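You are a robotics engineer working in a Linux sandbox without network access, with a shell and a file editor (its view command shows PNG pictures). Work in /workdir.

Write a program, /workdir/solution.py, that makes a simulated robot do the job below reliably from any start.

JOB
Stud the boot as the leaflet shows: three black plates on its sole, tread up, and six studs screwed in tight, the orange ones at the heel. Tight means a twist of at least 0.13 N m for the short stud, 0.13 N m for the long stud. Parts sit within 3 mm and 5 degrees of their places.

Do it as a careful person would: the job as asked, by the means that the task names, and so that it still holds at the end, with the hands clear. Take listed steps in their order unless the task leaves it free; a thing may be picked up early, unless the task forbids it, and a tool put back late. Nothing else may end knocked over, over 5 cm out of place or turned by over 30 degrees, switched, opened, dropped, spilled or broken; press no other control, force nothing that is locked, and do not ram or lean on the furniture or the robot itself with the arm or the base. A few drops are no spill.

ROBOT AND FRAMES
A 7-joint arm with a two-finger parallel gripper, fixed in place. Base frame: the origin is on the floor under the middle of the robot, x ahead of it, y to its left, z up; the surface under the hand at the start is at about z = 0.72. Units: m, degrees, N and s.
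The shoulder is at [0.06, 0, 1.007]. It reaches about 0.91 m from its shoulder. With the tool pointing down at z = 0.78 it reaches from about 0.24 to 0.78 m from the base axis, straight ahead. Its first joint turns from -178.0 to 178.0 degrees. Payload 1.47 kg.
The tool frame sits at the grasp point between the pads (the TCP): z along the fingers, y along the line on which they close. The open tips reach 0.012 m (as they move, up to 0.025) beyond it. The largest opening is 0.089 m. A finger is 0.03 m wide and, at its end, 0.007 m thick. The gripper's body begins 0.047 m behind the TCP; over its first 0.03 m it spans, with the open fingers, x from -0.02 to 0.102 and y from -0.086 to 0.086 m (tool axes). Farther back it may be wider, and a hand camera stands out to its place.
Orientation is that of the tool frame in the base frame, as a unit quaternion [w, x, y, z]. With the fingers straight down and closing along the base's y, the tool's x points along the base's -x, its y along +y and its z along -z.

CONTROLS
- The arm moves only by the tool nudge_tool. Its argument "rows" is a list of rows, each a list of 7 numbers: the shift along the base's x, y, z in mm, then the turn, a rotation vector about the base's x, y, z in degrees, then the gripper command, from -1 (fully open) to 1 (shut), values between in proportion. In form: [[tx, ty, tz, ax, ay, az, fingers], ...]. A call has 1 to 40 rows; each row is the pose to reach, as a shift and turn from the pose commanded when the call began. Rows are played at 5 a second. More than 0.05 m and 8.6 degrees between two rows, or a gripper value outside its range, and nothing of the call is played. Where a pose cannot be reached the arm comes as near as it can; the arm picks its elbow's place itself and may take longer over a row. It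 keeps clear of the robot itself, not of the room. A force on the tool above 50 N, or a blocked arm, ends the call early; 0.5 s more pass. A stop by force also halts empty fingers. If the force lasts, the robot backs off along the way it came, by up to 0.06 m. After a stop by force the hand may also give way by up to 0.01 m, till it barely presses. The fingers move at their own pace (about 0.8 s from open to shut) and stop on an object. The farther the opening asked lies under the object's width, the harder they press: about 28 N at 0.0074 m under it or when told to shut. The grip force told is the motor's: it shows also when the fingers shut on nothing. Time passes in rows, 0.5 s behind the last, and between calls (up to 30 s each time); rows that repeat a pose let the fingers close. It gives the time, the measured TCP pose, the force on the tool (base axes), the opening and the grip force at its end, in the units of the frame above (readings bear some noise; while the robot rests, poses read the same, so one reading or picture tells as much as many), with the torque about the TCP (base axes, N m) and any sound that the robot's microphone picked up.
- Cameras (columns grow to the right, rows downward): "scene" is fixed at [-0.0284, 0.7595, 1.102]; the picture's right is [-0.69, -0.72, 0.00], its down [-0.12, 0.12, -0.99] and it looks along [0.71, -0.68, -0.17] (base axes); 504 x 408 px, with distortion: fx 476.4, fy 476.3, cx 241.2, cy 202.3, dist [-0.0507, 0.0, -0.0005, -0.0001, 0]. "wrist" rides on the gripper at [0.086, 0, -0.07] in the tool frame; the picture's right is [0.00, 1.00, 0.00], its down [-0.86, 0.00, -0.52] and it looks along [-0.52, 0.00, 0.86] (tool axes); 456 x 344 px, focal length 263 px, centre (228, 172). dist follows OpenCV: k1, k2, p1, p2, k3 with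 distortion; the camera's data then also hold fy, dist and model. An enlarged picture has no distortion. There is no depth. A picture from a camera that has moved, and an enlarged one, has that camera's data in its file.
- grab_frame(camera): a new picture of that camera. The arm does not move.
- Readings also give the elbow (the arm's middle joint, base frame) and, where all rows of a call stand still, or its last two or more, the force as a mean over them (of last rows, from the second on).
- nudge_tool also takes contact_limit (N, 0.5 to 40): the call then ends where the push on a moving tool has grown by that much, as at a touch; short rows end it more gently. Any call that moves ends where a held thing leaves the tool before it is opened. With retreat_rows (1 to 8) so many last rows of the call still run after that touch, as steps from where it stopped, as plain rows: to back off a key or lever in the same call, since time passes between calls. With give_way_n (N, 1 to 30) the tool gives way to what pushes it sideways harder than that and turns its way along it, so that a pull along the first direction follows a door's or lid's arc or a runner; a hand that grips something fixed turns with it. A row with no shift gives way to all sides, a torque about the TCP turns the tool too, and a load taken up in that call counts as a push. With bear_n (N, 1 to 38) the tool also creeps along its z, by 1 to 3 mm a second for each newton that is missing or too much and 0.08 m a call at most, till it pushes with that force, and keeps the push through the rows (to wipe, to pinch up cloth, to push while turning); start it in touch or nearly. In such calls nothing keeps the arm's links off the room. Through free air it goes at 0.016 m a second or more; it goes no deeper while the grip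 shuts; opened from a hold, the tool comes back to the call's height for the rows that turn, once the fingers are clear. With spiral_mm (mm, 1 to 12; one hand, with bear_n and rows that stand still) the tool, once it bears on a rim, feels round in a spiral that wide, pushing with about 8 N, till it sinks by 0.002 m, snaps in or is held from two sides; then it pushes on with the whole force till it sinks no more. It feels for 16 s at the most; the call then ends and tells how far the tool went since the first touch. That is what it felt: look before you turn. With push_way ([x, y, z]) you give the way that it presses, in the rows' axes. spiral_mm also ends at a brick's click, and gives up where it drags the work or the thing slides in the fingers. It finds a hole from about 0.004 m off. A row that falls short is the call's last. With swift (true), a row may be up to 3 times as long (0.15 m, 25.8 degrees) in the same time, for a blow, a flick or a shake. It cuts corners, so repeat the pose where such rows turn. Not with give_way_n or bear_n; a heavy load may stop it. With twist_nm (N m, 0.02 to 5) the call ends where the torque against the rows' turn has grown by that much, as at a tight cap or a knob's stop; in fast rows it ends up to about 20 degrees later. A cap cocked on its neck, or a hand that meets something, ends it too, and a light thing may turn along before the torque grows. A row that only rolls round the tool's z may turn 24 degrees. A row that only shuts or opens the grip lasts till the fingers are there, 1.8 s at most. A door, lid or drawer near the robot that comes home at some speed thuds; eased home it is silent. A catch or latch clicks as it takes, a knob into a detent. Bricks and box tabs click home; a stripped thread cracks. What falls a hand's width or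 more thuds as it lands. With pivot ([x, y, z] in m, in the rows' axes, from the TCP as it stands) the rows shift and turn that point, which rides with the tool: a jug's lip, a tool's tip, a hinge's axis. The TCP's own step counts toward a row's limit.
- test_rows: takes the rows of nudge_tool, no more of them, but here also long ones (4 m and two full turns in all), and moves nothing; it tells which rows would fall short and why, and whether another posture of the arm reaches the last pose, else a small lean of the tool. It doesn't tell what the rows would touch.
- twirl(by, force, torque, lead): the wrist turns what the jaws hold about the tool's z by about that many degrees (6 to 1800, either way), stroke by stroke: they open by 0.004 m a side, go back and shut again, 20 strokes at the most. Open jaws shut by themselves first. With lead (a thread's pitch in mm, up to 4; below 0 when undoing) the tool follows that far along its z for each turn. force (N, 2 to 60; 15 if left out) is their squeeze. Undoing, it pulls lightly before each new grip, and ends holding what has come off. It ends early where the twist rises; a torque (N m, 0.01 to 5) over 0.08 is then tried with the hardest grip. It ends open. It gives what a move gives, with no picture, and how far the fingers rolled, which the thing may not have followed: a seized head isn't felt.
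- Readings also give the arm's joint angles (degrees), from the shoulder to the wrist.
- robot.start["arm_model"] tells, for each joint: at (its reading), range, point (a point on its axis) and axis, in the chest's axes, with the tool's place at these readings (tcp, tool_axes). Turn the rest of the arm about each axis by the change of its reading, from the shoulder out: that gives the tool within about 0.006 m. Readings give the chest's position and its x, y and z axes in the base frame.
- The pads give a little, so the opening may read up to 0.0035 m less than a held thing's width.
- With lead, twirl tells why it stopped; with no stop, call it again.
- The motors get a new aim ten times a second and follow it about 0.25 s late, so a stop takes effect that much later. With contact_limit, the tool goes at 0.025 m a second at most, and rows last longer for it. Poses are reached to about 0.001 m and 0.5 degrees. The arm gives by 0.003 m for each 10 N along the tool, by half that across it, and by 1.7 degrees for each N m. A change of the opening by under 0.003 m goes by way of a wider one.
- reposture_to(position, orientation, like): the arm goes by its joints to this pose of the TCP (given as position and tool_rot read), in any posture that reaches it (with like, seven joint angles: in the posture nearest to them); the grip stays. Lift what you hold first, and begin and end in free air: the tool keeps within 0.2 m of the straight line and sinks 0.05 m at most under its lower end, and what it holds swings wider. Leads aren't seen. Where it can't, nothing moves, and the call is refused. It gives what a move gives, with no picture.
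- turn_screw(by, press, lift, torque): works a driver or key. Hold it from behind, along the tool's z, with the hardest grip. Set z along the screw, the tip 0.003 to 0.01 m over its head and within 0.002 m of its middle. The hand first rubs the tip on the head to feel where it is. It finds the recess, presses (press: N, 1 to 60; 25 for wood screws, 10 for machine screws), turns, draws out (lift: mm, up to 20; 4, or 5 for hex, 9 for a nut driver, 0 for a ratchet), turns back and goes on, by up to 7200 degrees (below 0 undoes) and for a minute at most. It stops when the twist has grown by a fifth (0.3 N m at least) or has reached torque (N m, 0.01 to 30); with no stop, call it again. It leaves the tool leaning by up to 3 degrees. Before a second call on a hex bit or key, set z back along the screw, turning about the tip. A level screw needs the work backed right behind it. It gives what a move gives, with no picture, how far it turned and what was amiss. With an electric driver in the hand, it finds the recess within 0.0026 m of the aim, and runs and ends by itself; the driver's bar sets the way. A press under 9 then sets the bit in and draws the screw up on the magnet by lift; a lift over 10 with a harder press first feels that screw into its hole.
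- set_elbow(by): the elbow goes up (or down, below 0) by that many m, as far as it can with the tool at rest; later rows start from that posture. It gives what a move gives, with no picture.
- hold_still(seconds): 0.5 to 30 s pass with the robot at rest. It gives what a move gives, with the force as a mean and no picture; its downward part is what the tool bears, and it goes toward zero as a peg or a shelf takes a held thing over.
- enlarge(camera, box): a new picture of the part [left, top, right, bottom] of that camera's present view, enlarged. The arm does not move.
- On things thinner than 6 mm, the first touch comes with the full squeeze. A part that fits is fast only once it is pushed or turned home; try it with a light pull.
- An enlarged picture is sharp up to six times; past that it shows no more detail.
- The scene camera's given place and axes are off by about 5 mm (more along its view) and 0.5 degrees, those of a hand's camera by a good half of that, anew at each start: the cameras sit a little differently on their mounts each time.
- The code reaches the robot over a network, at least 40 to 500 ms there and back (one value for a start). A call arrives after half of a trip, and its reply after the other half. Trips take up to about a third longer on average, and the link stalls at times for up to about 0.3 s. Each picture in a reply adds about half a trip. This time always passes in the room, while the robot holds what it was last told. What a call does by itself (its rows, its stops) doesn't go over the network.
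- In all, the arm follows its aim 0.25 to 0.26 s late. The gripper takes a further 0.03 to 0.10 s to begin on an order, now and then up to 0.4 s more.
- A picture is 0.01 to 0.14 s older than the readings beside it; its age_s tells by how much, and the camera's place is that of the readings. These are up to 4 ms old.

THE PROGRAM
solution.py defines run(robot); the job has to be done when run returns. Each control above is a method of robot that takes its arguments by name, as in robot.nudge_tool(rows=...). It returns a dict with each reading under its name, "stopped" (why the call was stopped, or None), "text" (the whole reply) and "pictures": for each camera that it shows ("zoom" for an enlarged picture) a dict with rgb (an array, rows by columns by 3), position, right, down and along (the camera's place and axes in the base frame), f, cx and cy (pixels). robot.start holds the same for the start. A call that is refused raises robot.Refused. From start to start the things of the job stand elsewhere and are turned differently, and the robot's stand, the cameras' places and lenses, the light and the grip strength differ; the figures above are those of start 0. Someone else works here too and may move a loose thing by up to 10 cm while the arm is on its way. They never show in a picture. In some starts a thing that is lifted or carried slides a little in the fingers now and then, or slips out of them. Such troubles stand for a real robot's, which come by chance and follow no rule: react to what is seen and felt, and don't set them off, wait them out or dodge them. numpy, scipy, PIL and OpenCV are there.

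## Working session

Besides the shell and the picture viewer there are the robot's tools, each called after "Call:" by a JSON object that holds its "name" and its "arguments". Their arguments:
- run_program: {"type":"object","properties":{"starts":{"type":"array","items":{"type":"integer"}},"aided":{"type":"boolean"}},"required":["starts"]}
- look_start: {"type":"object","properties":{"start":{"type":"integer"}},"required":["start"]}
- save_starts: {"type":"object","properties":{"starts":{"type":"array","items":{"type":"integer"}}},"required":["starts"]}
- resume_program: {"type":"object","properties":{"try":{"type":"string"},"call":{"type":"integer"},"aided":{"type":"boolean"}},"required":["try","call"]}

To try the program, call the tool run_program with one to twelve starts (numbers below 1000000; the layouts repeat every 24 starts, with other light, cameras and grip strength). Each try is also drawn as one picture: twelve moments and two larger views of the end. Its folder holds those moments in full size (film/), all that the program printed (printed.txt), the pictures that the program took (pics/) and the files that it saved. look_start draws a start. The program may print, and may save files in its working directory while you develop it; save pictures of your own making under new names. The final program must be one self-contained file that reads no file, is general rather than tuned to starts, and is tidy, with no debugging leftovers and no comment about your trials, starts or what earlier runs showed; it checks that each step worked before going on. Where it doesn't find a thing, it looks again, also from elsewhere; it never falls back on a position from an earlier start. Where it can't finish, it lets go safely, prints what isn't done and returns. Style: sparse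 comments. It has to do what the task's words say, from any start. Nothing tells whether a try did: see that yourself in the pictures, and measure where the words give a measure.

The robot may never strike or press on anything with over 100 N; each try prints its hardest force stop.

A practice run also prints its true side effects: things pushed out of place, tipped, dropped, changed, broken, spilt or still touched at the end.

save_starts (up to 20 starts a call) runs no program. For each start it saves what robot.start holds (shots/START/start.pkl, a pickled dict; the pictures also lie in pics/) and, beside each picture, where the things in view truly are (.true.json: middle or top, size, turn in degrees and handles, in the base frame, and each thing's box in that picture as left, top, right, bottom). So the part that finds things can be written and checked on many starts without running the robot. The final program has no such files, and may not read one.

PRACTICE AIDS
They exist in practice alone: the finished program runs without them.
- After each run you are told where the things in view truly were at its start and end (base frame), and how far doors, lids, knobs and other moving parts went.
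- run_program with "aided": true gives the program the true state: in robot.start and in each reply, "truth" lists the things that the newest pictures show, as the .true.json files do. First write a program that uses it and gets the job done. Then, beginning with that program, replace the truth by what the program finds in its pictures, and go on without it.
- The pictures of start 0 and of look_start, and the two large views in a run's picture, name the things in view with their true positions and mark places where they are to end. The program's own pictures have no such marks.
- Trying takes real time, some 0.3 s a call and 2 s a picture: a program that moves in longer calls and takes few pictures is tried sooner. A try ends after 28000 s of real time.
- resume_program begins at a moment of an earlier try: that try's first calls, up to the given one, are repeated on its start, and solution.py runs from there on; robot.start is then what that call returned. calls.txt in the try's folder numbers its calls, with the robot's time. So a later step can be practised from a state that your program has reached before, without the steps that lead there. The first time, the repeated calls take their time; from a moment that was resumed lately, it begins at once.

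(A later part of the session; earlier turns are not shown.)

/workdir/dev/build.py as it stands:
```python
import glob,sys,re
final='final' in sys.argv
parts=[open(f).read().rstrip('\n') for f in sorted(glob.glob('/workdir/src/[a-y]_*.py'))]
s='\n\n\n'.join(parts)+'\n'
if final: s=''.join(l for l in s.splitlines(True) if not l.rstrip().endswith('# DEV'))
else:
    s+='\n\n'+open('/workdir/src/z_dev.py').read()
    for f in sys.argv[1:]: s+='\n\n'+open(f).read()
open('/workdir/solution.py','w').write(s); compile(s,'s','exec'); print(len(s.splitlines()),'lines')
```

Call:
{"name": "run_program", "arguments": {"starts": [24,25,26,27,28,29,33,34,37,38,42,46], "aided": true}}

```text
start 24: the program ran to its end; ended at 880 s after 678 calls; force stops 0; side effects: none; picture: runs/036_start24/film.png
truly, at the start (base frame, m): toe plate middle [0.58, 0.21, 0.746], turned -2.0 degrees; heel plate middle [0.66, 0.216, 0.746], turned 3.0 degrees; ball plate middle [0.74, 0.208, 0.746], turned 0.0 degrees; short stud middle [0.512, -0.214, 0.742], turned 7.0 degrees; short stud middle [0.667, -0.24, 0.748], turned -73.0 degrees; short stud middle [0.672, -0.339, 0.739], turned 170.0 degrees; short stud middle [0.718, -0.338, 0.739], turned 10.0 degrees; long stud middle [0.522, -0.342, 0.745], turned -147.0 degrees; long stud middle [0.717, -0.195, 0.74], turned 178.0 degrees; boot on its last middle [0.655, -0.03, 0.818], turned -90.0 degrees
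truly, at the end (base frame, m): toe plate middle [0.446, -0.269, 0.766], turned 136.0 degrees; heel plate middle [0.655, 0.073, 0.902], turned -90.0 degrees; ball plate middle [0.655, -0.048, 0.902], turned 90.0 degrees; short stud middle [0.512, -0.214, 0.742], turned 7.0 degrees; short stud middle [0.667, -0.24, 0.748], turned -73.0 degrees; short stud middle [0.672, -0.339, 0.739], turned 170.0 degrees; short stud middle [0.718, -0.338, 0.739], turned 10.0 degrees; long stud middle [0.522, -0.342, 0.745], turned -147.0 degrees; long stud middle [0.717, -0.195, 0.74], turned 178.0 degrees; boot on its last middle [0.655, -0.03, 0.818], turned -90.0 degrees; boot stud work board middle [0.655, -0.03, 0.731], turned -90.0 degrees
Trouble: the heel plate slipped out
Trouble: the heel plate slipped out
Trouble: the ball plate slipped out
Trouble: the ball plate slipped out
Trouble: the toe plate slipped out
Trouble: the toe plate slipped out
Trouble: the toe plate does not lie flat on the sole
Trouble: no toe plate was found
Trouble: no toe plate was found
Trouble: no toe plate was found
Done: heel plate.
Done: ball plate.
Not done: toe plate.
Not done: stud 1 of the heel plate.
Not done: stud 2 of the heel plate.
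Not done: stud 1 of the ball plate.
Not done: stud 2 of the ball plate.
Not done: stud 1 of the toe plate.
Not done: stud 2 of the toe plate.

start 25: the program ran to its end; ended at 506 s after 405 calls; force stops 0; side effects: none; picture: runs/036_start25/film.png
truly, at the start (base frame, m): toe plate middle [0.53, 0.36, 0.746], turned -2.0 degrees; heel plate middle [0.61, 0.365, 0.746], turned 3.0 degrees; ball plate middle [0.69, 0.358, 0.746], turned 0.0 degrees; short stud middle [0.473, -0.068, 0.742], turned 13.0 degrees; short stud middle [0.606, -0.053, 0.739], turned 79.0 degrees; short stud middle [0.616, -0.234, 0.728], turned 173.0 degrees; short stud middle [0.713, -0.109, 0.742], turned 102.0 degrees; long stud middle [0.527, -0.208, 0.745], turned 87.0 degrees; long stud middle [0.717, -0.075, 0.745], turned 64.0 degrees; boot on its last middle [0.605, 0.12, 0.818], turned -90.0 degrees
truly, at the end (base frame, m): toe plate middle [0.603, 0.052, 0.902], turned 90.0 degrees; heel plate middle [0.605, 0.222, 0.902], turned -90.0 degrees; ball plate middle [0.606, 0.102, 0.902], turned -90.0 degrees; short stud middle [0.473, -0.068, 0.742], turned 13.0 degrees; short stud middle [0.606, -0.053, 0.739], turned 82.0 degrees; short stud middle [0.616, -0.234, 0.728], turned 173.0 degrees; short stud middle [0.713, -0.109, 0.742], turned 102.0 degrees; long stud middle [0.527, -0.208, 0.745], turned 87.0 degrees; long stud middle [0.717, -0.075, 0.745], turned 64.0 degrees; boot on its last middle [0.605, 0.12, 0.818], turned -90.0 degrees; boot stud work board middle [0.605, 0.12, 0.731], turned -90.0 degrees
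Trouble: the heel plate slipped out
Trouble: the heel plate slipped out
Trouble: the ball plate slipped out
Trouble: the ball plate slipped out
Trouble: the toe plate slipped out
Trouble: the toe plate slipped out
Done: heel plate.
Done: ball plate.
Done: toe plate.
Not done: stud 1 of the heel plate.
Not done: stud 2 of the heel plate.
Not done: stud 1 of the ball plate.
Not done: stud 2 of the ball plate.
Not done: stud 1 of the toe plate.
Not done: stud 2 of the toe plate.

start 26: the program ran to its end; ended at 500 s after 374 calls; force stops 0; side effects: none; picture: runs/036_start26/film.png
truly, at the start (base frame, m): toe plate middle [0.58, 0.36, 0.746], turned -2.0 degrees; heel plate middle [0.66, 0.365, 0.746], turned 3.0 degrees; short stud middle [0.525, -0.026, 0.742], turned 123.0 degrees; short stud middle [0.667, -0.09, 0.748], turned -73.0 degrees; short stud middle [0.667, -0.152, 0.748], turned -56.0 degrees; short stud middle [0.693, -0.211, 0.742], turned -37.0 degrees; long stud middle [0.461, -0.119, 0.729], turned 86.0 degrees; long stud middle [0.741, -0.056, 0.745], turned 71.0 degrees
truly, at the end (base frame, m): toe plate middle [0.653, 0.051, 0.902], turned 90.0 degrees; heel plate middle [0.655, 0.222, 0.902], turned -90.0 degrees; ball plate middle [0.655, 0.102, 0.902], turned 90.0 degrees; short stud middle [0.525, -0.026, 0.742], turned 123.0 degrees; short stud middle [0.667, -0.09, 0.748], turned -73.0 degrees; short stud middle [0.667, -0.152, 0.748], turned -56.0 degrees; short stud middle [0.693, -0.211, 0.742], turned -37.0 degrees; long stud middle [0.461, -0.119, 0.729], turned 86.0 degrees; long stud middle [0.741, -0.056, 0.745], turned 71.0 degrees; boot on its last middle [0.655, 0.12, 0.818],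 turned -90.0 degrees; boot stud work board middle [0.655, 0.12, 0.731], turned -90.0 degrees
Trouble: the heel plate slipped out
Trouble: the heel plate slipped out
Trouble: the ball plate slipped out
Trouble: the ball plate slipped out
Trouble: the toe plate slipped out
Trouble: the toe plate slipped out
Done: heel plate.
Done: ball plate.
Done: toe plate.
Not done: stud 1 of the heel plate.
Not done: stud 2 of the heel plate.
Not done: stud 1 of the ball plate.
Not done: stud 2 of the ball plate.
Not done: stud 1 of the toe plate.
Not done: stud 2 of the toe plate.

start 27: the program ran to its end; ended at 1448 s after 728 calls; force stops 0; side effects: none; picture: runs/036_start27/film.png
truly, at the start (base frame, m): toe plate middle [0.53, 0.46, 0.746], turned -2.0 degrees; heel plate middle [0.61, 0.465, 0.746], turned 3.0 degrees; ball plate middle [0.69, 0.458, 0.746], turned 0.0 degrees; short stud middle [0.473, 0.091, 0.742], turned 53.0 degrees; short stud middle [0.64, 0.046, 0.742], turned -57.0 degrees; short stud middle [0.617, -0.052, 0.748], turned -56.0 degrees; short stud middle [0.679, -0.052, 0.748], turned -39.0 degrees; long stud middle [0.501, -0.043, 0.745], turned -83.0 degrees; long stud middle [0.711, 0.063, 0.745], turned 38.0 degrees; boot on its last middle [0.605, 0.22, 0.818], turned -90.0 degrees
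truly, at the end (base frame, m): toe plate middle [0.603, 0.151, 0.902], turned 90.0 degrees; heel plate middle [0.571, 0.409, 0.736], turned -20.0 degrees; ball plate middle [0.605, 0.202, 0.902], turned -90.0 degrees; short stud middle [0.473, 0.091, 0.742], turned 53.0 degrees; short stud middle [0.64, 0.046, 0.742], turned -57.0 degrees; short stud middle [0.617, -0.052, 0.748], turned -56.0 degrees; short stud middle [0.679, -0.052, 0.748], turned -39.0 degrees; long stud middle [0.501, -0.043, 0.745], turned -83.0 degrees; long stud middle [0.711, 0.063, 0.745], turned 38.0 degrees; boot on its last middle [0.605, 0.22, 0.818], turned -90.0 degrees; boot stud work board middle [0.605, 0.22, 0.731], turned -90.0 degrees
Trouble: the heel plate slipped out
Trouble: no heel plate was found
Trouble: no heel plate was found
Trouble: no heel plate was found
Trouble: no heel plate can be gripped
Trouble: no heel plate can be gripped
Trouble: the ball plate slipped out
Trouble: the ball plate slipped out
Trouble: the toe plate slipped out
Trouble: the toe plate slipped out
Not done: heel plate.
Done: ball plate.
Done: toe plate.
Not done: stud 1 of the heel plate.
Not done: stud 2 of the heel plate.
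Not done: stud 1 of the ball plate.
Not done: stud 2 of the ball plate.
Not done: stud 1 of the toe plate.
Not done: stud 2 of the toe plate.

start 28: the program ran to its end; ended at 663 s after 393 calls; force stops 0; side effects: none; picture: runs/036_start28/film.png
truly, at the start (base frame, m): toe plate middle [0.53, 0.26, 0.746], turned -2.0 degrees; heel plate middle [0.61, 0.265, 0.746], turned 3.0 degrees; ball plate middle [0.69, 0.258, 0.746], turned 0.0 degrees; short stud middle [0.569, -0.154, 0.739], turned -98.0 degrees; short stud middle [0.628, -0.159, 0.742], turned 56.0 degrees; short stud middle [0.617, -0.252, 0.748], turned -56.0 degrees; short stud middle [0.669, -0.292, 0.742], turned 28.0 degrees; long stud middle [0.576, -0.311, 0.745], turned -45.0 degrees; long stud middle [0.772, -0.223, 0.729], turned 172.0 degrees; boot on its last middle [0.605, 0.02, 0.818], turned -90.0 degrees; boot stud work board middle [0.605, 0.02, 0.731], turned -90.0 degrees
truly, at the end (base frame, m): toe plate middle [0.603, -0.049, 0.902], turned -90.0 degrees; heel plate middle [0.606, 0.122, 0.902], turned -90.0 degrees; ball plate middle [0.605, 0.002, 0.902], turned -90.0 degrees; short stud middle [0.569, -0.154, 0.739], turned -98.0 degrees; short stud middle [0.628, -0.159, 0.742], turned 56.0 degrees; short stud middle [0.617, -0.252, 0.748], turned -56.0 degrees; short stud middle [0.669, -0.292, 0.742], turned 28.0 degrees; long stud middle [0.576, -0.311, 0.745], turned -45.0 degrees; long stud middle [0.772, -0.223, 0.729], turned 172.0 degrees; boot on its last middle [0.605, 0.02, 0.818], turned -90.0 degrees; boot stud work board middle [0.605, 0.02, 0.731], turned -90.0 degrees
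Trouble: the heel plate slipped out
Trouble: the heel plate slipped out
Trouble: the ball plate slipped out
Trouble: the ball plate slipped out
Trouble: the toe plate slipped out
Trouble: the toe plate slipped out
Done: heel plate.
Done: ball plate.
Done: toe plate.
Not done: stud 1 of the heel plate.
Not done: stud 2 of the heel plate.
Not done: stud 1 of the ball plate.
Not done: stud 2 of the ball plate.
Not done: stud 1 of the toe plate.
Not done: stud 2 of the toe plate.

start 29: the program ran to its end; ended at 498 s after 301 calls; force stops 0; side effects: none; picture: runs/036_start29/film.png
truly, at the start (base frame, m): toe plate middle [0.53, 0.21, 0.746], turned -2.0 degrees; heel plate middle [0.61, 0.215, 0.746], turned 3.0 degrees; ball plate middle [0.69, 0.208, 0.746], turned 0.0 degrees; short stud middle [0.555, -0.24, 0.748], turned -90.0 degrees; short stud middle [0.617, -0.24, 0.748], turned -73.0 degrees; short stud middle [0.656, -0.36, 0.742], turned 2.0 degrees; short stud middle [0.779, -0.259, 0.731], turned -29.0 degrees; long stud middle [0.594, -0.343, 0.745], turned -144.0 degrees; long stud middle [0.722, -0.191, 0.745], turned -84.0 degrees; boot on its last middle [0.605, -0.03, 0.818], turned -90.0 degrees
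truly, at the end (base frame, m): toe plate middle [0.603, -0.098, 0.902], turned -90.0 degrees; heel plate middle [0.605, 0.073, 0.902], turned -90.0 degrees; ball plate middle [0.605, -0.048, 0.902], turned 90.0 degrees; short stud middle [0.555, -0.24, 0.748], turned -90.0 degrees; short stud middle [0.617, -0.24, 0.748], turned -73.0 degrees; short stud middle [0.656, -0.36, 0.742], turned 2.0 degrees; short stud middle [0.779, -0.259, 0.731], turned -29.0 degrees; long stud middle [0.594, -0.343, 0.745], turned -144.0 degrees; long stud middle [0.722, -0.191, 0.745], turned -84.0 degrees; boot on its last middle [0.605, -0.03, 0.818], turned -90.0 degrees; boot stud work board middle [0.605, -0.03, 0.731], turned -90.0 degrees
Trouble: the heel plate slipped out
Trouble: the heel plate slipped out
Trouble: the ball plate slipped out
Trouble: the ball plate slipped out
Trouble: the toe plate slipped out
Trouble: the toe plate slipped out
Done: heel plate.
Done: ball plate.
Done: toe plate.
Not done: stud 1 of the heel plate.
Not done: stud 2 of the heel plate.
Not done: stud 1 of the ball plate.
Not done: stud 2 of the ball plate.
Not done: stud 1 of the toe plate.
Not done: stud 2 of the toe plate.

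start 33: the program ran to its end; ended at 540 s after 369 calls; force stops 0; side effects: none; picture: runs/036_start33/film.png
truly, at the start (base frame, m): toe plate middle [0.53, 0.46, 0.746], turned -2.0 degrees; heel plate middle [0.61, 0.465, 0.746], turned 3.0 degrees; ball plate middle [0.69, 0.458, 0.746], turned 0.0 degrees; short stud middle [0.568, 0.048, 0.739], turned -20.0 degrees; short stud middle [0.611, 0.058, 0.742], turned -86.0 degrees; short stud middle [0.617, -0.052, 0.748], turned -56.0 degrees; short stud middle [0.68, -0.085, 0.742], turned 28.0 degrees; long stud middle [0.483, -0.045, 0.745], turned 96.0 degrees; long stud middle [0.729, 0.021, 0.745], turned 24.0 degrees; boot on its last middle [0.605, 0.22, 0.818], turned -90.0 degrees
truly, at the end (base frame, m): toe plate middle [0.603, 0.152, 0.902], turned 90.0 degrees; heel plate middle [0.605, 0.322, 0.902], turned -90.0 degrees; ball plate middle [0.605, 0.202, 0.902], turned 90.0 degrees; short stud middle [0.568, 0.048, 0.739], turned -20.0 degrees; short stud middle [0.611, 0.058, 0.742], turned -86.0 degrees; short stud middle [0.617, -0.052, 0.748], turned -56.0 degrees; short stud middle [0.68, -0.085, 0.742], turned 28.0 degrees; long stud middle [0.483, -0.045, 0.745], turned 96.0 degrees; long stud middle [0.729, 0.021, 0.745], turned 24.0 degrees; boot on its last middle [0.605, 0.22, 0.818], turned -90.0 degrees; boot stud work board middle [0.605, 0.22, 0.731], turned -90.0 degrees
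Trouble: the heel plate slipped out
Trouble: the heel plate slipped out
Trouble: the ball plate slipped out
Trouble: the ball plate slipped out
Trouble: the toe plate slipped out
Trouble: the toe plate slipped out
Done: heel plate.
Done: ball plate.
Done: toe plate.
Not done: stud 1 of the heel plate.
Not done: stud 2 of the heel plate.
Not done: stud 1 of the ball plate.
Not done: stud 2 of the ball plate.
Not done: stud 1 of the toe plate.
Not done: stud 2 of the toe plate.

start 34: the program ran to its end; ended at 429 s after 317 calls; force stops 0; side effects: none; picture: runs/036_start34/film.png
truly, at the start (base frame, m): toe plate middle [0.53, 0.46, 0.746], turned -2.0 degrees; heel plate middle [0.61, 0.465, 0.746], turned 3.0 degrees; ball plate middle [0.69, 0.458, 0.746], turned 0.0 degrees; short stud middle [0.449, 0.064, 0.731], turned -49.0 degrees; short stud middle [0.602, 0.048, 0.739], turned 9.0 degrees; short stud middle [0.592, -0.088, 0.739], turned 170.0 degrees; short stud middle [0.679, -0.052, 0.748], turned -39.0 degrees; long stud middle [0.466, -0.063, 0.745], turned 121.0 degrees; long stud middle [0.68, 0.045, 0.745], turned 125.0 degrees; boot on its last middle [0.605, 0.22, 0.818], turned -90.0 degrees
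truly, at the end (base frame, m): toe plate middle [0.603, 0.152, 0.902], turned -90.0 degrees; heel plate middle [0.605, 0.322, 0.902], turned -90.0 degrees; ball plate middle [0.605, 0.202, 0.902], turned 90.0 degrees; short stud middle [0.449, 0.064, 0.731], turned -49.0 degrees; short stud middle [0.602, 0.048, 0.739], turned 9.0 degrees; short stud middle [0.592, -0.088, 0.739], turned 170.0 degrees; short stud middle [0.679, -0.052, 0.748], turned -39.0 degrees; long stud middle [0.466, -0.063, 0.745], turned 121.0 degrees; long stud middle [0.68, 0.045, 0.745], turned 125.0 degrees; boot on its last middle [0.605, 0.22, 0.818], turned -90.0 degrees; boot stud work board middle [0.605, 0.22, 0.731], turned -90.0 degrees
Trouble: the heel plate slipped out
Trouble: the heel plate slipped out
Trouble: the ball plate slipped out
Trouble: the ball plate slipped out
Trouble: the toe plate slipped out
Trouble: the toe plate slipped out
Done: heel plate.
Done: ball plate.
Done: toe plate.
Not done: stud 1 of the heel plate.
Not done: stud 2 of the heel plate.
Not done: stud 1 of the ball plate.
Not done: stud 2 of the ball plate.
Not done: stud 1 of the toe plate.
Not done: stud 2 of the toe plate.

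start 37: the program ran to its end; ended at 673 s after 406 calls; force stops 0; side effects: none; picture: runs/036_start37/film.png
truly, at the start (base frame, m): toe plate middle [0.53, 0.26, 0.746], turned -2.0 degrees; heel plate middle [0.61, 0.265, 0.746], turned 3.0 degrees; ball plate middle [0.69, 0.258, 0.746], turned 0.0 degrees; short stud middle [0.518, -0.212, 0.739], turned -92.0 degrees; short stud middle [0.617, -0.19, 0.748], turned -73.0 degrees; short stud middle [0.672, -0.349, 0.731], turned 34.0 degrees; short stud middle [0.736, -0.332, 0.731], turned -51.0 degrees; long stud middle [0.596, -0.385, 0.729], turned 11.0 degrees; long stud middle [0.804, -0.157, 0.729], turned 100.0 degrees; boot on its last middle [0.605, 0.02, 0.818], turned -90.0 degrees
truly, at the end (base frame, m): toe plate middle [0.603, -0.049, 0.902], turned 90.0 degrees; heel plate middle [0.605, 0.123, 0.902], turned -90.0 degrees; ball plate middle [0.714, 0.099, 0.736], turned -121.0 degrees; short stud middle [0.518, -0.212, 0.739], turned -92.0 degrees; short stud middle [0.617, -0.19, 0.748], turned -73.0 degrees; short stud middle [0.672, -0.349, 0.731], turned 34.0 degrees; short stud middle [0.736, -0.332, 0.731], turned -51.0 degrees; long stud middle [0.596, -0.385, 0.729], turned 11.0 degrees; long stud middle [0.804, -0.157, 0.729], turned 100.0 degrees; boot on its last middle [0.605, 0.02, 0.818], turned -90.0 degrees; boot stud work board middle [0.605, 0.02, 0.731], turned -90.0 degrees
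Trouble: the heel plate slipped out
Trouble: the heel plate slipped out
Trouble: the ball plate slipped out
Trouble: the ball plate slipped out
Trouble: no ball plate can be gripped
Trouble: no ball plate can be gripped
Trouble: no ball plate can be gripped
Trouble: no ball plate can be gripped
Trouble: no ball plate can be gripped
Trouble: the toe plate slipped out
Trouble: the toe plate slipped out
Done: heel plate.
Not done: ball plate.
Done: toe plate.
Not done: stud 1 of the heel plate.
Not done: stud 2 of the heel plate.
Not done: stud 1 of the ball plate.
Not done: stud 2 of the ball plate.
Not done: stud 1 of the toe plate.
Not done: stud 2 of the toe plate.

start 38: the program ran to its end; ended at 697 s after 453 calls; force stops 0; side effects: none; picture: runs/036_start38/film.png
truly, at the start (base frame, m): toe plate middle [0.53, 0.46, 0.746], turned -2.0 degrees; heel plate middle [0.61, 0.466, 0.746], turned 3.0 degrees; ball plate middle [0.69, 0.458, 0.746], turned 0.0 degrees; short stud middle [0.522, 0.002, 0.742], turned -94.0 degrees; short stud middle [0.647, 0.047, 0.739], turned 169.0 degrees; short stud middle [0.632, -0.155, 0.731], turned 89.0 degrees; short stud middle [0.739, -0.112, 0.742], turned 129.0 degrees; long stud middle [0.562, -0.139, 0.734], turned -139.0 degrees; long stud middle [0.732, 0.012, 0.745], turned -113.0 degrees; boot on its last middle [0.605, 0.22, 0.818], turned -90.0 degrees; boot stud work board middle [0.605, 0.22, 0.731], turned -90.0 degrees
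truly, at the end (base frame, m): toe plate middle [0.603, 0.152, 0.902], turned -90.0 degrees; heel plate middle [0.605, 0.322, 0.902], turned -90.0 degrees; ball plate middle [0.605, 0.202, 0.902], turned 90.0 degrees; short stud middle [0.522, 0.002, 0.742], turned -94.0 degrees; short stud middle [0.647, 0.047, 0.739], turned 169.0 degrees; short stud middle [0.632, -0.155, 0.731], turned 89.0 degrees; short stud middle [0.739, -0.112, 0.742], turned 129.0 degrees; long stud middle [0.562, -0.139, 0.734], turned -139.0 degrees; long stud middle [0.732, 0.012, 0.745], turned -113.0 degrees; boot on its last middle [0.605, 0.22, 0.818], turned -90.0 degrees; boot stud work board middle [0.605, 0.22, 0.731], turned -90.0 degrees
Trouble: the heel plate slipped out
Trouble: the heel plate slipped out
Trouble: the ball plate slipped out
Trouble: the ball plate slipped out
Trouble: the toe plate slipped out
Trouble: the toe plate slipped out
Done: heel plate.
Done: ball plate.
Done: toe plate.
Not done: stud 1 of the heel plate.
Not done: stud 2 of the heel plate.
Not done: stud 1 of the ball plate.
Not done: stud 2 of the ball plate.
Not done: stud 1 of the toe plate.
Not done: stud 2 of the toe plate.

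start 42: the program ran to its end; ended at 596 s after 364 calls; force stops 0; side effects: none; picture: runs/036_start42/film.png
truly, at the start (base frame, m): toe plate middle [0.53, 0.46, 0.746], turned -2.0 degrees; heel plate middle [0.61, 0.465, 0.746], turned 3.0 degrees; ball plate middle [0.69, 0.458, 0.746], turned 0.0 degrees; short stud middle [0.506, 0.002, 0.742], turned 72.0 degrees; short stud middle [0.616, 0.047, 0.739], turned 99.0 degrees; short stud middle [0.604, -0.146, 0.731], turned -78.0 degrees; short stud middle [0.731, -0.104, 0.742], turned -74.0 degrees; long stud middle [0.551, -0.161, 0.734], turned 168.0 degrees; long stud middle [0.682, 0.039, 0.745], turned 156.0 degrees; boot on its last middle [0.605, 0.22, 0.818], turned -90.0 degrees
truly, at the end (base frame, m): toe plate middle [0.603, 0.151, 0.902], turned -90.0 degrees; heel plate middle [0.605, 0.322, 0.902], turned -90.0 degrees; ball plate middle [0.605, 0.202, 0.902], turned 90.0 degrees; short stud middle [0.506, 0.002, 0.742], turned 72.0 degrees; short stud middle [0.616, 0.047, 0.739], turned 98.0 degrees; short stud middle [0.604, -0.146, 0.731], turned -78.0 degrees; short stud middle [0.731, -0.104, 0.742], turned -74.0 degrees; long stud middle [0.551, -0.161, 0.734], turned 168.0 degrees; long stud middle [0.682, 0.039, 0.745], turned 156.0 degrees; boot on its last middle [0.605, 0.22, 0.818], turned -90.0 degrees; boot stud work board middle [0.605, 0.22, 0.731], turned -90.0 degrees
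Trouble: the heel plate slipped out
Trouble: the heel plate slipped out
Trouble: the ball plate slipped out
Trouble: the ball plate slipped out
Trouble: the toe plate slipped out
Trouble: the toe plate slipped out
Done: heel plate.
Done: ball plate.
Done: toe plate.
Not done: stud 1 of the heel plate.
Not done: stud 2 of the heel plate.
Not done: stud 1 of the ball plate.
Not done: stud 2 of the ball plate.
Not done: stud 1 of the toe plate.
Not done: stud 2 of the toe plate.

start 46: the program ran to its end; ended at 429 s after 342 calls; force stops 0; side effects: none; picture: runs/036_start46/film.png
truly, at the start (base frame, m): toe plate middle [0.53, 0.26, 0.746], turned -2.0 degrees; heel plate middle [0.61, 0.265, 0.746], turned 3.0 degrees; ball plate middle [0.69, 0.258, 0.746], turned 0.0 degrees; short stud middle [0.541, -0.15, 0.742], turned -83.0 degrees; short stud middle [0.617, -0.19, 0.748], turned -73.0 degrees; short stud middle [0.609, -0.29, 0.742], turned -70.0 degrees; short stud middle [0.689, -0.293, 0.742], turned 63.0 degrees; long stud middle [0.544, -0.297, 0.74], turned 88.0 degrees; long stud middle [0.766, -0.176, 0.734], turned -108.0 degrees
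truly, at the end (base frame, m): toe plate middle [0.603, -0.048, 0.902], turned 90.0 degrees; heel plate middle [0.605, 0.122, 0.902], turned -90.0 degrees; ball plate middle [0.605, 0.002, 0.902], turned 90.0 degrees; short stud middle [0.541, -0.15, 0.742], turned -83.0 degrees; short stud middle [0.617, -0.19, 0.748], turned -73.0 degrees; short stud middle [0.609, -0.29, 0.742], turned -70.0 degrees; short stud middle [0.689, -0.293, 0.742], turned 63.0 degrees; long stud middle [0.544, -0.297, 0.74], turned 88.0 degrees; long stud middle [0.766, -0.176, 0.734], turned -108.0 degrees; boot on its last middle [0.605, 0.02, 0.818], turned -90.0 degrees; boot stud work board middle [0.605, 0.02, 0.731], turned -90.0 degrees
Trouble: the heel plate slipped out
Trouble: the heel plate slipped out
Trouble: the ball plate slipped out
Trouble: the ball plate slipped out
Trouble: the toe plate slipped out
Trouble: the toe plate slipped out
Done: heel plate.
Done: ball plate.
Done: toe plate.
Not done: stud 1 of the heel plate.
Not done: stud 2 of the heel plate.
Not done: stud 1 of the ball plate.
Not done: stud 2 of the ball plate.
Not done: stud 1 of the toe plate.
Not done: stud 2 of the toe plate.
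```

```bash
cd /workdir; python3 dev/build.py final; cp solution.py dev/solution_v7_final.py; cp -r src dev/src_v7; cat dev/log.sh; bash dev/log.sh runs/036_start24 | grep -v "settle\|inspect.*None$" | tail -90 | cut -c1-220
```

```text
1785 lines
#!/bin/bash
sed -e "s/stopped: stopped in row \([0-9]*\): the force on the tool changed by as much as was asked; the commanded pose now lies on the row's line, as far along as the tool got/TOUCH row \1/" -e "s/{'by.*'position'/ pos/" -e "s/'ft_force.*'fingers rolled'/rolled/" -e 's/array(//g' -e 's/  */ /g' $(ls $1/log.txt 2>/dev/null || echo $1/printed.txt) | cut -c1-170
[ 261 #62] carry seat [ -0.1 -20.6 194.1] 5 [ -7. 26. -0. 84. 6. 71. -99.]
[ 271 #62] DROP ball plate 0.07 from [ 30. 241. 114.] to [([31, 243, 23], 12, 35.0)]
[ 271 #62] Trouble: the ball plate slipped out
[ 277 #64] inspect [ 32.4 239.5 25. ] ('ball plate', 12, [ 31.2, 243.2, 22.1]), 124)
[ 277 #65] inspect [-75.6 251.5 25. ] ('toe plate', 0, [-75.5, 240.7, 25. ]), 88)
[ 277 #65] grasp ball plate t12 [ 31.2 243.2 22.1] cost 1.4 w38 play 4.5 slant 10 lean 10 z 1.4 [21. 59. 0. 52. -5. 78. 76.]
[ 285 #66] inspect [ 31.2 243.2 22.1] ('ball plate', 12, [ 30.7, 243.4, 21.2]), 124)
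[ 285 #66] grasp ball plate t12 [ 30.7 243.4 21.2] cost 0.8 w38 play 4.5 slant 10 lean 11 z 2.4 [21. 60. 0. 50. -5. 80. 77.]
[ 294 #66] at grasp [ 0.1 0.3 -0.5] width 0.0376
[ 296 #67] in hand [-0.1 -0. -0.4] [ 0.3 0.4 -0.1] [181.9 0.87] 0.0376
[ 296 #67] carry seat [ -5.9 -18. 204.3] 10 [-5. 16. -0. 99. 1. 55. -5.]
[ 302 #68] in hand [-0.1 -0. 0. ] [0.1 0. 0.1] [180.61 0.87] 0.0376
[ 302 #68] carry seat [ -5.8 -18. 204.4] 10 [-5. 16. -0. 99. 1. 55. -5.]
[ 309 #68] lowered [-0.8 -0. -0.8] of 5.5
[ 313 #69] seated? ball plate [-0.5 -0.2 -0.7] [-0.1 -0.1 0.1] [210.08 0.83]
[ 313 #69] RESULT ball plate True 5 0 104
[ 313 #69] grasp toe plate t0 [-75.5 240.7 25. ] cost 1.2 w38 play 4.5 slant 0 lean 0 z -1.5 [ 22. 28. -0. 106. 0. 46. -66.]
[ 318 #70] inspect [-75.5 240.7 25. ] ('toe plate', 0, [-75.5, 240.4, 25. ]), 88)
[ 318 #70] grasp toe plate t0 [-75.5 240.4 25. ] cost 0.6 w38 play 4.5 slant 0 lean 0 z -1.5 [ 22. 28. -0. 106. 0. 46. -66.]
[ 325 #70] at grasp [-0.1 -0.3 0.3] width 0.0381
[ 328 #71] in hand [-0.7 -0. 0.4] [ 0.1 -0.6 -0.1] [169.97 0.84] 0.0381
[ 328 #71] carry seat [ -2.4 -68.5 202.1] 1 [-9. 26. 0. 84. -0. 70. -9.]
[ 336 #71] sound/odd: ['heard: thud']
[ 340 #71] DROP toe plate 0.52 from [-16. 178. 267.] to [([-42, 207, 21], 172, 80.0)]
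[ 340 #71] Trouble: the toe plate slipped out
[ 346 #73] inspect [-51.2 209. 25. ] ('toe plate', 171, [-41.8, 206.8, 21.9]), -9)
[ 346 #73] grasp toe plate t171 [-41.8 206.8 21.9] cost 19.5 w38 play 4.5 slant 125 lean 47 z -4.8 [ 21. 22. -2. 123. -116. 20. -38.]
[ 354 #74] inspect [-41.8 206.8 21.9] ('toe plate', 8, [-41. , 206.4, 21.5]), 171)
[ 354 #74] grasp toe plate t8 [-41. 206.4 21.5] cost 1.7 w38 play 4.5 slant -15 lean 7 z 1.4 [ 20. 28. 0. 108. -4. 37. -147.]
[ 362 #75] inspect [-41. 206.4 21.5] ('toe plate', 172, [-41.4, 206.6, 21.1]), -9)
[ 362 #75] grasp toe plate t172 [-41.4 206.6 21.1] cost 19.2 w38 play 4.5 slant 125 lean 47 z -5.8 [ 22. 23. -2. 123. -113. 21. -43.]
[ 371 #76] inspect [-41.4 206.6 21.1] ('toe plate', 8, [-41.4, 206.6, 21.5]), 171)
[ 371 #76] grasp toe plate t8 [-41.4 206.6 21.5] cost 1.7 w38 play 4.5 slant -15 lean 7 z 1.4 [ 20. 28. 0. 108. -4. 37. -147.]
[ 379 #77] inspect [-41.4 206.6 21.5] ('toe plate', 172, [-42.9, 207. , 23. ]), -9)
[ 387 #77] at grasp [ 0.1 -0.3 0. ] width 0.038
[ 389 #78] in hand [-0.1 -0.1 0.3] [ 0.5 0.1 -0.2] [166.34 0.9 ] 0.038
[ 389 #78] carry seat [ -6.3 -68.7 205.4] 15 [-10. 14. -0. 104. 4. 47. 167.]
[ 394 #78] sound/odd: ['heard: thud']
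[ 398 #78] DROP toe plate 0.27 from [-60. 217. 227.] to [([-54, 218, 24], 168, 83.0)]
[ 398 #78] Trouble: the toe plate slipped out
[ 406 #80] inspect [-53.3 218.9 25. ] ('toe plate', 170, [-53.8, 217.7, 22.1]), -7)
[ 406 #80] grasp toe plate t170 [-53.8 217.7 22.1] cost 19.3 w38 play 4.5 slant 130 lean 40 z -9.1 [ 39. 33. -1. 115. 94. -28. 123.]
[ 414 #81] inspect [-53.8 217.7 22.1] ('toe plate', 12, [-53.1, 218.2, 24.6]), 173)
[ 414 #81] grasp toe plate t12 [-53.1 218.2 24.6] cost 1.6 w38 play 4.5 slant 5 lean 7 z -0.5 [19. 37. 0. 90. 2. 59. 25.]
[ 421 #82] inspect [-53.1 218.2 24.6] ('toe plate', 168, [-54.5, 218.3, 24.1]), -7)
[ 421 #82] grasp toe plate t168 [-54.5 218.3 24.1] cost 18.5 w38 play 4.5 slant 120 lean 48 z -9.5 [ 24. 22. -1. 124. -112. 24. -46.]
[ 429 #83] inspect [-54.5 218.3 24.1] ('toe plate', 12, [-54.8, 218.4, 25.3]), 173)
[ 429 #83] grasp toe plate t12 [-54.8 218.4 25.3] cost 1.4 w38 play 4.5 slant 10 lean 3 z 1.4 [19. 31. 0. 99. -0. 52. 27.]
[ 437 #84] inspect [-54.8 218.4 25.3] ('toe plate', 168, [-54.8, 218.4, 23.8]), -7)
[ 447 #84] at grasp [ 0.3 -0.2 0.8] width 0.038
[ 450 #85] in hand [-0.1 -0. 1.1] [-0.1 0.1 -0.3] [208.18 0.91] 0.038
[ 450 #85] carry seat [ -6.3 -68.6 204.3] 10 [-10. 17. -0. 98. 2. 55. -11.]
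[ 455 #86] in hand [ 0.3 -0. -0.4] [-0.1 0.4 -0.1] [195.77 0.87] 0.038
[ 455 #86] carry seat [ -6.4 -68.7 204.3] 10 [-10. 18. -0. 97. 2. 56. -11.]
[ 462 #86] stopped: stopped in row 8: TOUCHe [-0.5, 0.6, 1.4]
[ 462 #86] lowered [-0.2 -0.3 6.2] of 7.2
[ 465 #86] stopped: stopped in row 3: it sank and bears again, or is held from two sides; [0.6, 0.1, 1.3]
[ 465 #86] sound/odd: ['the tool went since the first touch: [-0.0004, -0.0002, -0.0058]']
[ 465 #86] felt [-0.5 -0.5 0.1]
[ 469 #87] seated? toe plate [-0.5 -0.1 0.6] [ 1.5 -0.1 0. ] [233.76 0.87]
[ 469 #88] inspect [ -2.6 -68.5 181. ] ('toe plate', 180, [ -3.4, -68.7, 181. ]), -180)
[ 469 #88] Trouble: the toe plate does not lie flat on the sole
[ 469 #88] grasp toe plate t180 [ -3.4 -68.7 181. ] cost 26.9 w38 play 2.0 slant 160 lean 20 z -6.3 [ -8. 44. -0. 50. -3. 105. -9.]
[ 473 #89] inspect [ -3.4 -68.7 181. ] ('toe plate', 180, [ -3.4, -68.8, 181. ]), -180)
[ 473 #89] grasp toe plate t180 [ -3.4 -68.8 181. ] cost 26.0 w38 play 2.0 slant 160 lean 20 z -6.3 [ -8. 44. -0. 50. -3. 105. -9.]
[ 481 #89] at grasp [ 0. -0.2 0.2] width 0.0379
[ 484 #90] in hand [-0.6 0. -0.6] [ 0.9 -0.4 -0.7] [119.29 0.72] 0.0379
[ 484 #90] carry lay_down [-227.3 -257.3 41. ] 70 [ -64. 37. -0. 113. 64. 82. -152.]
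[ 490 #91] in hand [ 0. -0. -0.] [0.6 0.3 0.1] [128.76 0.75] 0.0379
[ 490 #91] carry lay_down [-227.2 -257.3 40.9] 70 [ -64. 37. -0. 113. 64. 82. -152.]
[ 546 #118] posture off [-49. -22. 3. 137. -55. -14. 17.] [-44.5 -22.7 0.8 138.7 -45.2 -13.2 7. ]
[ 601 #153] inspect [-25. -25. 190.] ('toe plate', 0, [ 4.8, -18.4, 181. ]), 0)
[ 601 #159] inspect [ 25. -25. 190.] ('toe plate', 0, [ 5. , -18.4, 181. ]), 0)
[ 619 #170] Trouble: no toe plate was found
[ 698 #209] inspect [-25. -25. 190.] ('toe plate', 0, [ 4.8, -18.6, 181. ]), 0)
[ 698 #215] inspect [ 25. -25. 190.] ('toe plate', 0, [ 5. , -18.6, 181. ]), 0)
[ 745 #251] Trouble: no toe plate was found
[ 818 #289] inspect [-25. -25. 190.] ('toe plate', 0, [ 4.8, -18.6, 181. ]), 0)
[ 818 #295] inspect [ 25. -25. 190.] ('toe plate', 0, [ 5. , -18.6, 181. ]), 0)
[ 865 #330] Trouble: no toe plate was found
[ 865 #330] RESULT toe plate False 22 0 552
[ 880 #330] Done: heel plate.
[ 880 #330] Done: ball plate.
[ 880 #330] Not done: toe plate.
[ 880 #330] Not done: stud 1 of the heel plate.
[ 880 #330] Not done: stud 2 of the heel plate.
[ 880 #330] Not done: stud 1 of the ball plate.
[ 880 #330] Not done: stud 2 of the ball plate.
[ 880 #330] Not done: stud 1 of the toe plate.
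[ 880 #330] Not done: stud 2 of the toe plate.
```

```bash
cd /workdir; bash dev/log.sh runs/036_start27 | grep -v "settle" | awk '/RESULT heel/{print; exit} {print}' | grep -v "None$" | cut -c1-200 | tail -50; python3 -m pyflakes solution.py 2>&1 | head; awk 'length>120' solution.py | wc -l; grep -n "log(\|note(\|dump(\|trace(\|DEV\|rel(" solution.py
```

```text
[ 31 #10] calibration [ 0.71 0.03 4.35 0.24 -0.1 -0.12 0.46 -1.11 -0.09 -0.52] 0.4 0.22
[ 31 #10] boot [0.6051 0.2202 0.7199] -0.02 8
[ 39 #11] block [ 0.2 0.3 -0.1] [384.87 0.82]
[ 47 #13] inspect [-73.6 244. 25. ] ('toe plate', 0, [-75. , 240.5, 25. ]), 88)
[ 47 #14] inspect [ 84.4 236. 25. ] ('ball plate', 0, [ 85.1, 238.5, 25. ]), 90)
[ 47 #15] inspect [ 6.4 244. 25. ] ('heel plate', 1, [ 4.6, 245.1, 27. ]), 93)
[ 47 #15] grasp heel plate t1 [ 4.6 245.1 27. ] cost 1.5 w46 play 4.5 slant 10 lean 10 z 1.4 [ 38. 57. -0. 57. 10. 61. -59.]
[ 55 #16] inspect [ 4.6 245.1 27. ] ('heel plate', 0, [ 4.6, 244.8, 25. ]), 93)
[ 55 #16] grasp heel plate t0 [ 4.6 244.8 25. ] cost 0.7 w46 play 4.5 slant 10 lean 10 z 1.4 [ 38. 57. -0. 58. 10. 60. -60.]
[ 65 #16] at grasp [ 0.4 -0.5 1. ] width 0.046
[ 68 #17] in hand [-0.1 -0.1 -0.4] [-0.8 0.7 -0.1] [173.41 0.85] 0.046
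[ 68 #17] carry seat [ -3.9 101.8 203.7] 9 [32. 25. 0. 86. -5. 60. 34.]
[ 72 #17] sound/odd: ['heard: thud']
[ 76 #17] DROP heel plate 0.47 from [-57. 197. 236.] to [([-34, 189, 16], 0, -20.0)]
[ 76 #17] Trouble: the heel plate slipped out
[ 84 #19] inspect [ 85. 235.9 25. ] ('ball plate', 0, [ 85.3, 238.1, 25. ]), 90)
[ 84 #20] inspect [-61. 257.9 25. ] ('toe plate', 0, [-66. , 237.6, 25. ]), 73)
[ 304 #98] inspect [ 117. -338.9 25. ] ('heel plate', 91, [ 89.3, -338.7, 44.2]), 0)
[ 304 #98] grasp heel plate t91 [ 89.3 -338.7 44.2] cost 4.7 w67 play 4.5 slant 60 lean 31 z 1.5 [ -0. 43. 1. 83. -38. 60. -69.]
[ 350 #101] inspect [ 84.2 239.2 25. ] ('ball plate', 0, [ 85.4, 238.2, 25. ]), 90)
[ 350 #102] inspect [-59.8 257.2 25. ] ('toe plate', 0, [-65.9, 237.6, 25. ]), 73)
[ 594 #183] Trouble: no heel plate was found
[ 613 #185] inspect [ 83.6 234.5 25. ] ('ball plate', 0, [ 85.6, 238.4, 25. ]), 90)
[ 613 #186] inspect [-60.4 256.5 25. ] ('toe plate', 0, [-65.8, 237.6, 25. ]), 73)
[ 820 #265] Trouble: no heel plate was found
[ 862 #267] inspect [ 84.2 235.8 25. ] ('ball plate', 0, [ 84.9, 238.3, 25. ]), 90)
[ 862 #268] inspect [-61.8 255.8 25. ] ('toe plate', 0, [-66.4, 237.6, 25. ]), 73)
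[ 878 #273] posture off [ 66. -6. 0. 126. -32. 40. 62.] [ 56.2 -5.9 10.1 126. -30.7 39.5 61.3]
[ 1073 #348] Trouble: no heel plate was found
[ 1109 #350] inspect [ 84.5 236.2 25. ] ('ball plate', 0, [ 85.3, 238.1, 25. ]), 90)
[ 1109 #351] inspect [-59.5 258.2 25. ] ('toe plate', 0, [-66.1, 237.5, 25. ]), 73)
[ 1109 #352] inspect [-43.5 196.2 25. ] ('heel plate', 0, [-34.2, 189. , 15. ]), 69)
[ 1109 #352] Trouble: no heel plate can be gripped
[ 1118 #354] inspect [ 84.5 236.1 25. ] ('ball plate', 0, [ 85.3, 238.1, 25. ]), 90)
[ 1118 #355] inspect [-59.5 258.1 25. ] ('toe plate', 0, [-66.1, 237.3, 25. ]), 73)
[ 1130 #361] inspect [-42.8 194.7 25. ] ('heel plate', 0, [-34.1, 189.1, 15. ]), 70)
[ 1130 #361] Trouble: no heel plate can be gripped
[ 1130 #361] RESULT heel plate False 25 1 1091
python3.13: No module named pyflakes
0
185:            image = cv2.GaussianBlur(np.log(self.rgb + 25), (0, 0), 0.8)
630:    light = np.log(rgb.mean(2) + 10)
717:    image = np.log(rgb + 25)
730:    light = np.log(rgb.max(2) + 10)
```

```bash
cd /workdir; cat src/z_dev.py; sed -n 1,30p dev/t18.py; cat dev/lib.py | head -40; ls runs/036_start24 | head -8
```

```text
import pickle as _pk, time as _tm
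_T0 = _tm.time(); _N = [0]; _ARM = [None]
np.set_printoptions(precision=4, suppress=True, linewidth=200, legacy="1.25")
def log(*a):
    with open("log.txt", "a") as f: _print(f"[{_ARM[0].reply['time_s'] if _ARM[0] else 0:6.0f} #{_N[0]}]", *a, file=f)
_print = print
def print(*a):
    log(*a); _print(*a, flush=True)
def rel(job, p): return ((job.station.boot.inv() @ p) / MM).round(1)
def dump(view, picture, arm):
    _ARM[0] = arm; _N[0] += 1
    pic = dict(picture); pic["rgb"] = cv2.imencode(".png", picture["rgb"])[1]
    _pk.dump(dict(pic=pic, p=arm.tool.p, R=arm.tool.R, w=arm.width, eye=(arm.eye.p, arm.eye.R), truth=arm.reply.get("truth")), open(f"v{_N[0]:03d}.pkl", "wb"))
def note(arm, reply):
    arm.reply = reply; _ARM[0] = arm
    if arm.stopped: log("   stopped:", arm.stopped[:70].replace("the force on the tool changed by as much as was ask", "TOUCH"), reply.get("ft_force"))
    odd = [l for l in reply["text"].splitlines() if l.split(":")[0] not in _KNOWN and not l.startswith("stopped")]
    if odd: log("   sound/odd:", odd)
    if reply["time_s"] > _CAP[0]: raise SystemExit("dev time cap")
_CAP = [5000]
_KNOWN = {"joints allow a turn about the tool's z of", "time_s", "position", "tool_rot", "ft_force", "mean force", "moment", "gripper_width", "grip_force", "joint angles", "elbow", "chest position", "chest axes", "stopped", "fingers rolled", "strokes", ""}
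def trace():
    import traceback; log(traceback.format_exc())
def stud_yaw(arm, socket):
    if "truth" not in arm.reply: return None
    arm.robot.grab_frame(camera="wrist"); r = arm.robot.hold_still(seconds=0.5)
    return [(t["name"], t["yaw"], ((np.array(t["centre"]) - socket) / MM).round(1)) for t in r["truth"] if "centre" in t and np.linalg.norm(np.array(t["centre"])[:2] - socket[:2]) < 0.005 and "stud" in t["name"]] + [(t["name"], t["yaw"]) for t in r["truth"] if "board" in t["name"]]
__name__='x'; exec(open('/workdir/dev/t13.py').read())
d='/workdir/runs/034_start105'; st=Station(bootof(d)); rec={r[0]:r for r in parse(d)}; H,B,T=PLATES; ims=[]; e=None
for n,within,use in ((14,.025,0),(16,.012,1),(19,.02,0),(20,.012,1)):
    v=load(f'{d}/v{n:03d}.pkl'); near=st.boot@rec[n][1]; ea=e if use else None
    sw=Sweep(v,near,within,1.3*0.045,0.001)
    for nm,m in (('rest',match_resting(v,st,[B],sw,ea,False)),('prop',match_resting(v,st,[B],sw,ea,True)),('earl',match_earlier(v,ea) if ea else (0,None))): print(n,nm,round(m[0]),say(st,m[1]))
    e=identify(v,st,[B],near,within,ea); print(' ->',say(st,e),((st.boot.inv()@v.camera.p)/MM).round())
    ims.append(cv2.resize(draw(v,B,e.pose),None,fx=.7,fy=.7,interpolation=cv2.INTER_AREA))
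for n in (21,22): ims.append(cv2.resize(load(f'{d}/v{n:03d}.pkl').rgb,None,fx=1.4,fy=1.4))
show(ims,2)
import glob,pickle,time,sys,os
for f in sorted(glob.glob('/workdir/src/[a-y]_*.py')): exec(compile(open(f).read(),f,'exec'))
np.set_printoptions(precision=4, suppress=True, linewidth=200,legacy='1.25')
log=print
def load(f,mount=np.zeros(6),w=None):
    d=pickle.load(open(f,'rb'))
    if d['pic']['rgb'].ndim<3: d['pic']['rgb']=cv2.imdecode(d['pic']['rgb'],1)
    if 'mount' in d and not np.any(mount): mount=d['mount']
    tool=Pose(d['p'],d['R']); pic=d['pic']
    u,_,vv=np.linalg.svd(np.stack([pic[k] for k in ("right","down","along")],1)); told=Pose(np.array(pic['position']),u@vv)
    eye=Pose(*d['eye']) if 'eye' in d else tool.inv()@told@Pose(mount[:3],turn(mount[3:]))
    v=View(pic,tool,w or d['w'] or 0.089,eye); v.truth=d.get('truth'); v.told=told; v.d=d; return v
def show(ims,n=4,f='/workdir/pics/a.png'):
    ims=[np.clip(i,0,255).astype(np.uint8) for i in ims]; ims=[np.dstack([i]*3) if i.ndim==2 else i for i in ims]
    h=max(i.shape[0] for i in ims); w=max(i.shape[1] for i in ims)
    ims=[cv2.copyMakeBorder(i,0,h-i.shape[0],0,w-i.shape[1],0) for i in ims]
    while len(ims)%n: ims.append(ims[0]*0)
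    cv2.imwrite(f,np.vstack([np.hstack(ims[i:i+n]) for i in range(0,len(ims),n)])[...,::-1])
def draw(v,shape,pose,col=(0,255,0),im=None,k=2):
    if im is None: im=cv2.resize(v.rgb.astype(np.uint8),None,fx=k,fy=k,interpolation=cv2.INTER_CUBIC)
    _,px,_,_=shape.outline(v,pose); sh=v.shows(px)
    for p,s in zip(px,sh): cv2.circle(im,tuple(np.round((p+0.5)*k-0.5).astype(int).tolist()),1,col if s else (255,0,0),-1)
    return im
def crop(v,im,P,r=0.02,k=2,size=300):
    c=(v.pixel(P)+0.5)*k; h=r*v.scale(P)*k
    M=np.array([[size/2/h,0,size/2-c[0]*size/2/h],[0,size/2/h,size/2-c[1]*size/2/h]])
    return cv2.warpAffine(im,M,(size,size))
def label(im,t):
    for i,l in enumerate(t.split('\n')): cv2.putText(im,l,(3,14+14*i),0,0.45,(200,0,200),1)
    return im
import re
def runlog(d):
    return open(d+'/log.txt').read() if os.path.exists(d+'/log.txt') else open(d+'/printed.txt').read()
def bootof(d):
    m=re.search(r'#(\d+)\] boot \[([^\]]*)\] (\S+)',runlog(d)); return Pose(np.array(m[2].split(),float),turn(float(m[3])*Z))
calls.txt
film
film.png
log.txt
pics
printed.txt
solution.py
v001.pkl
```

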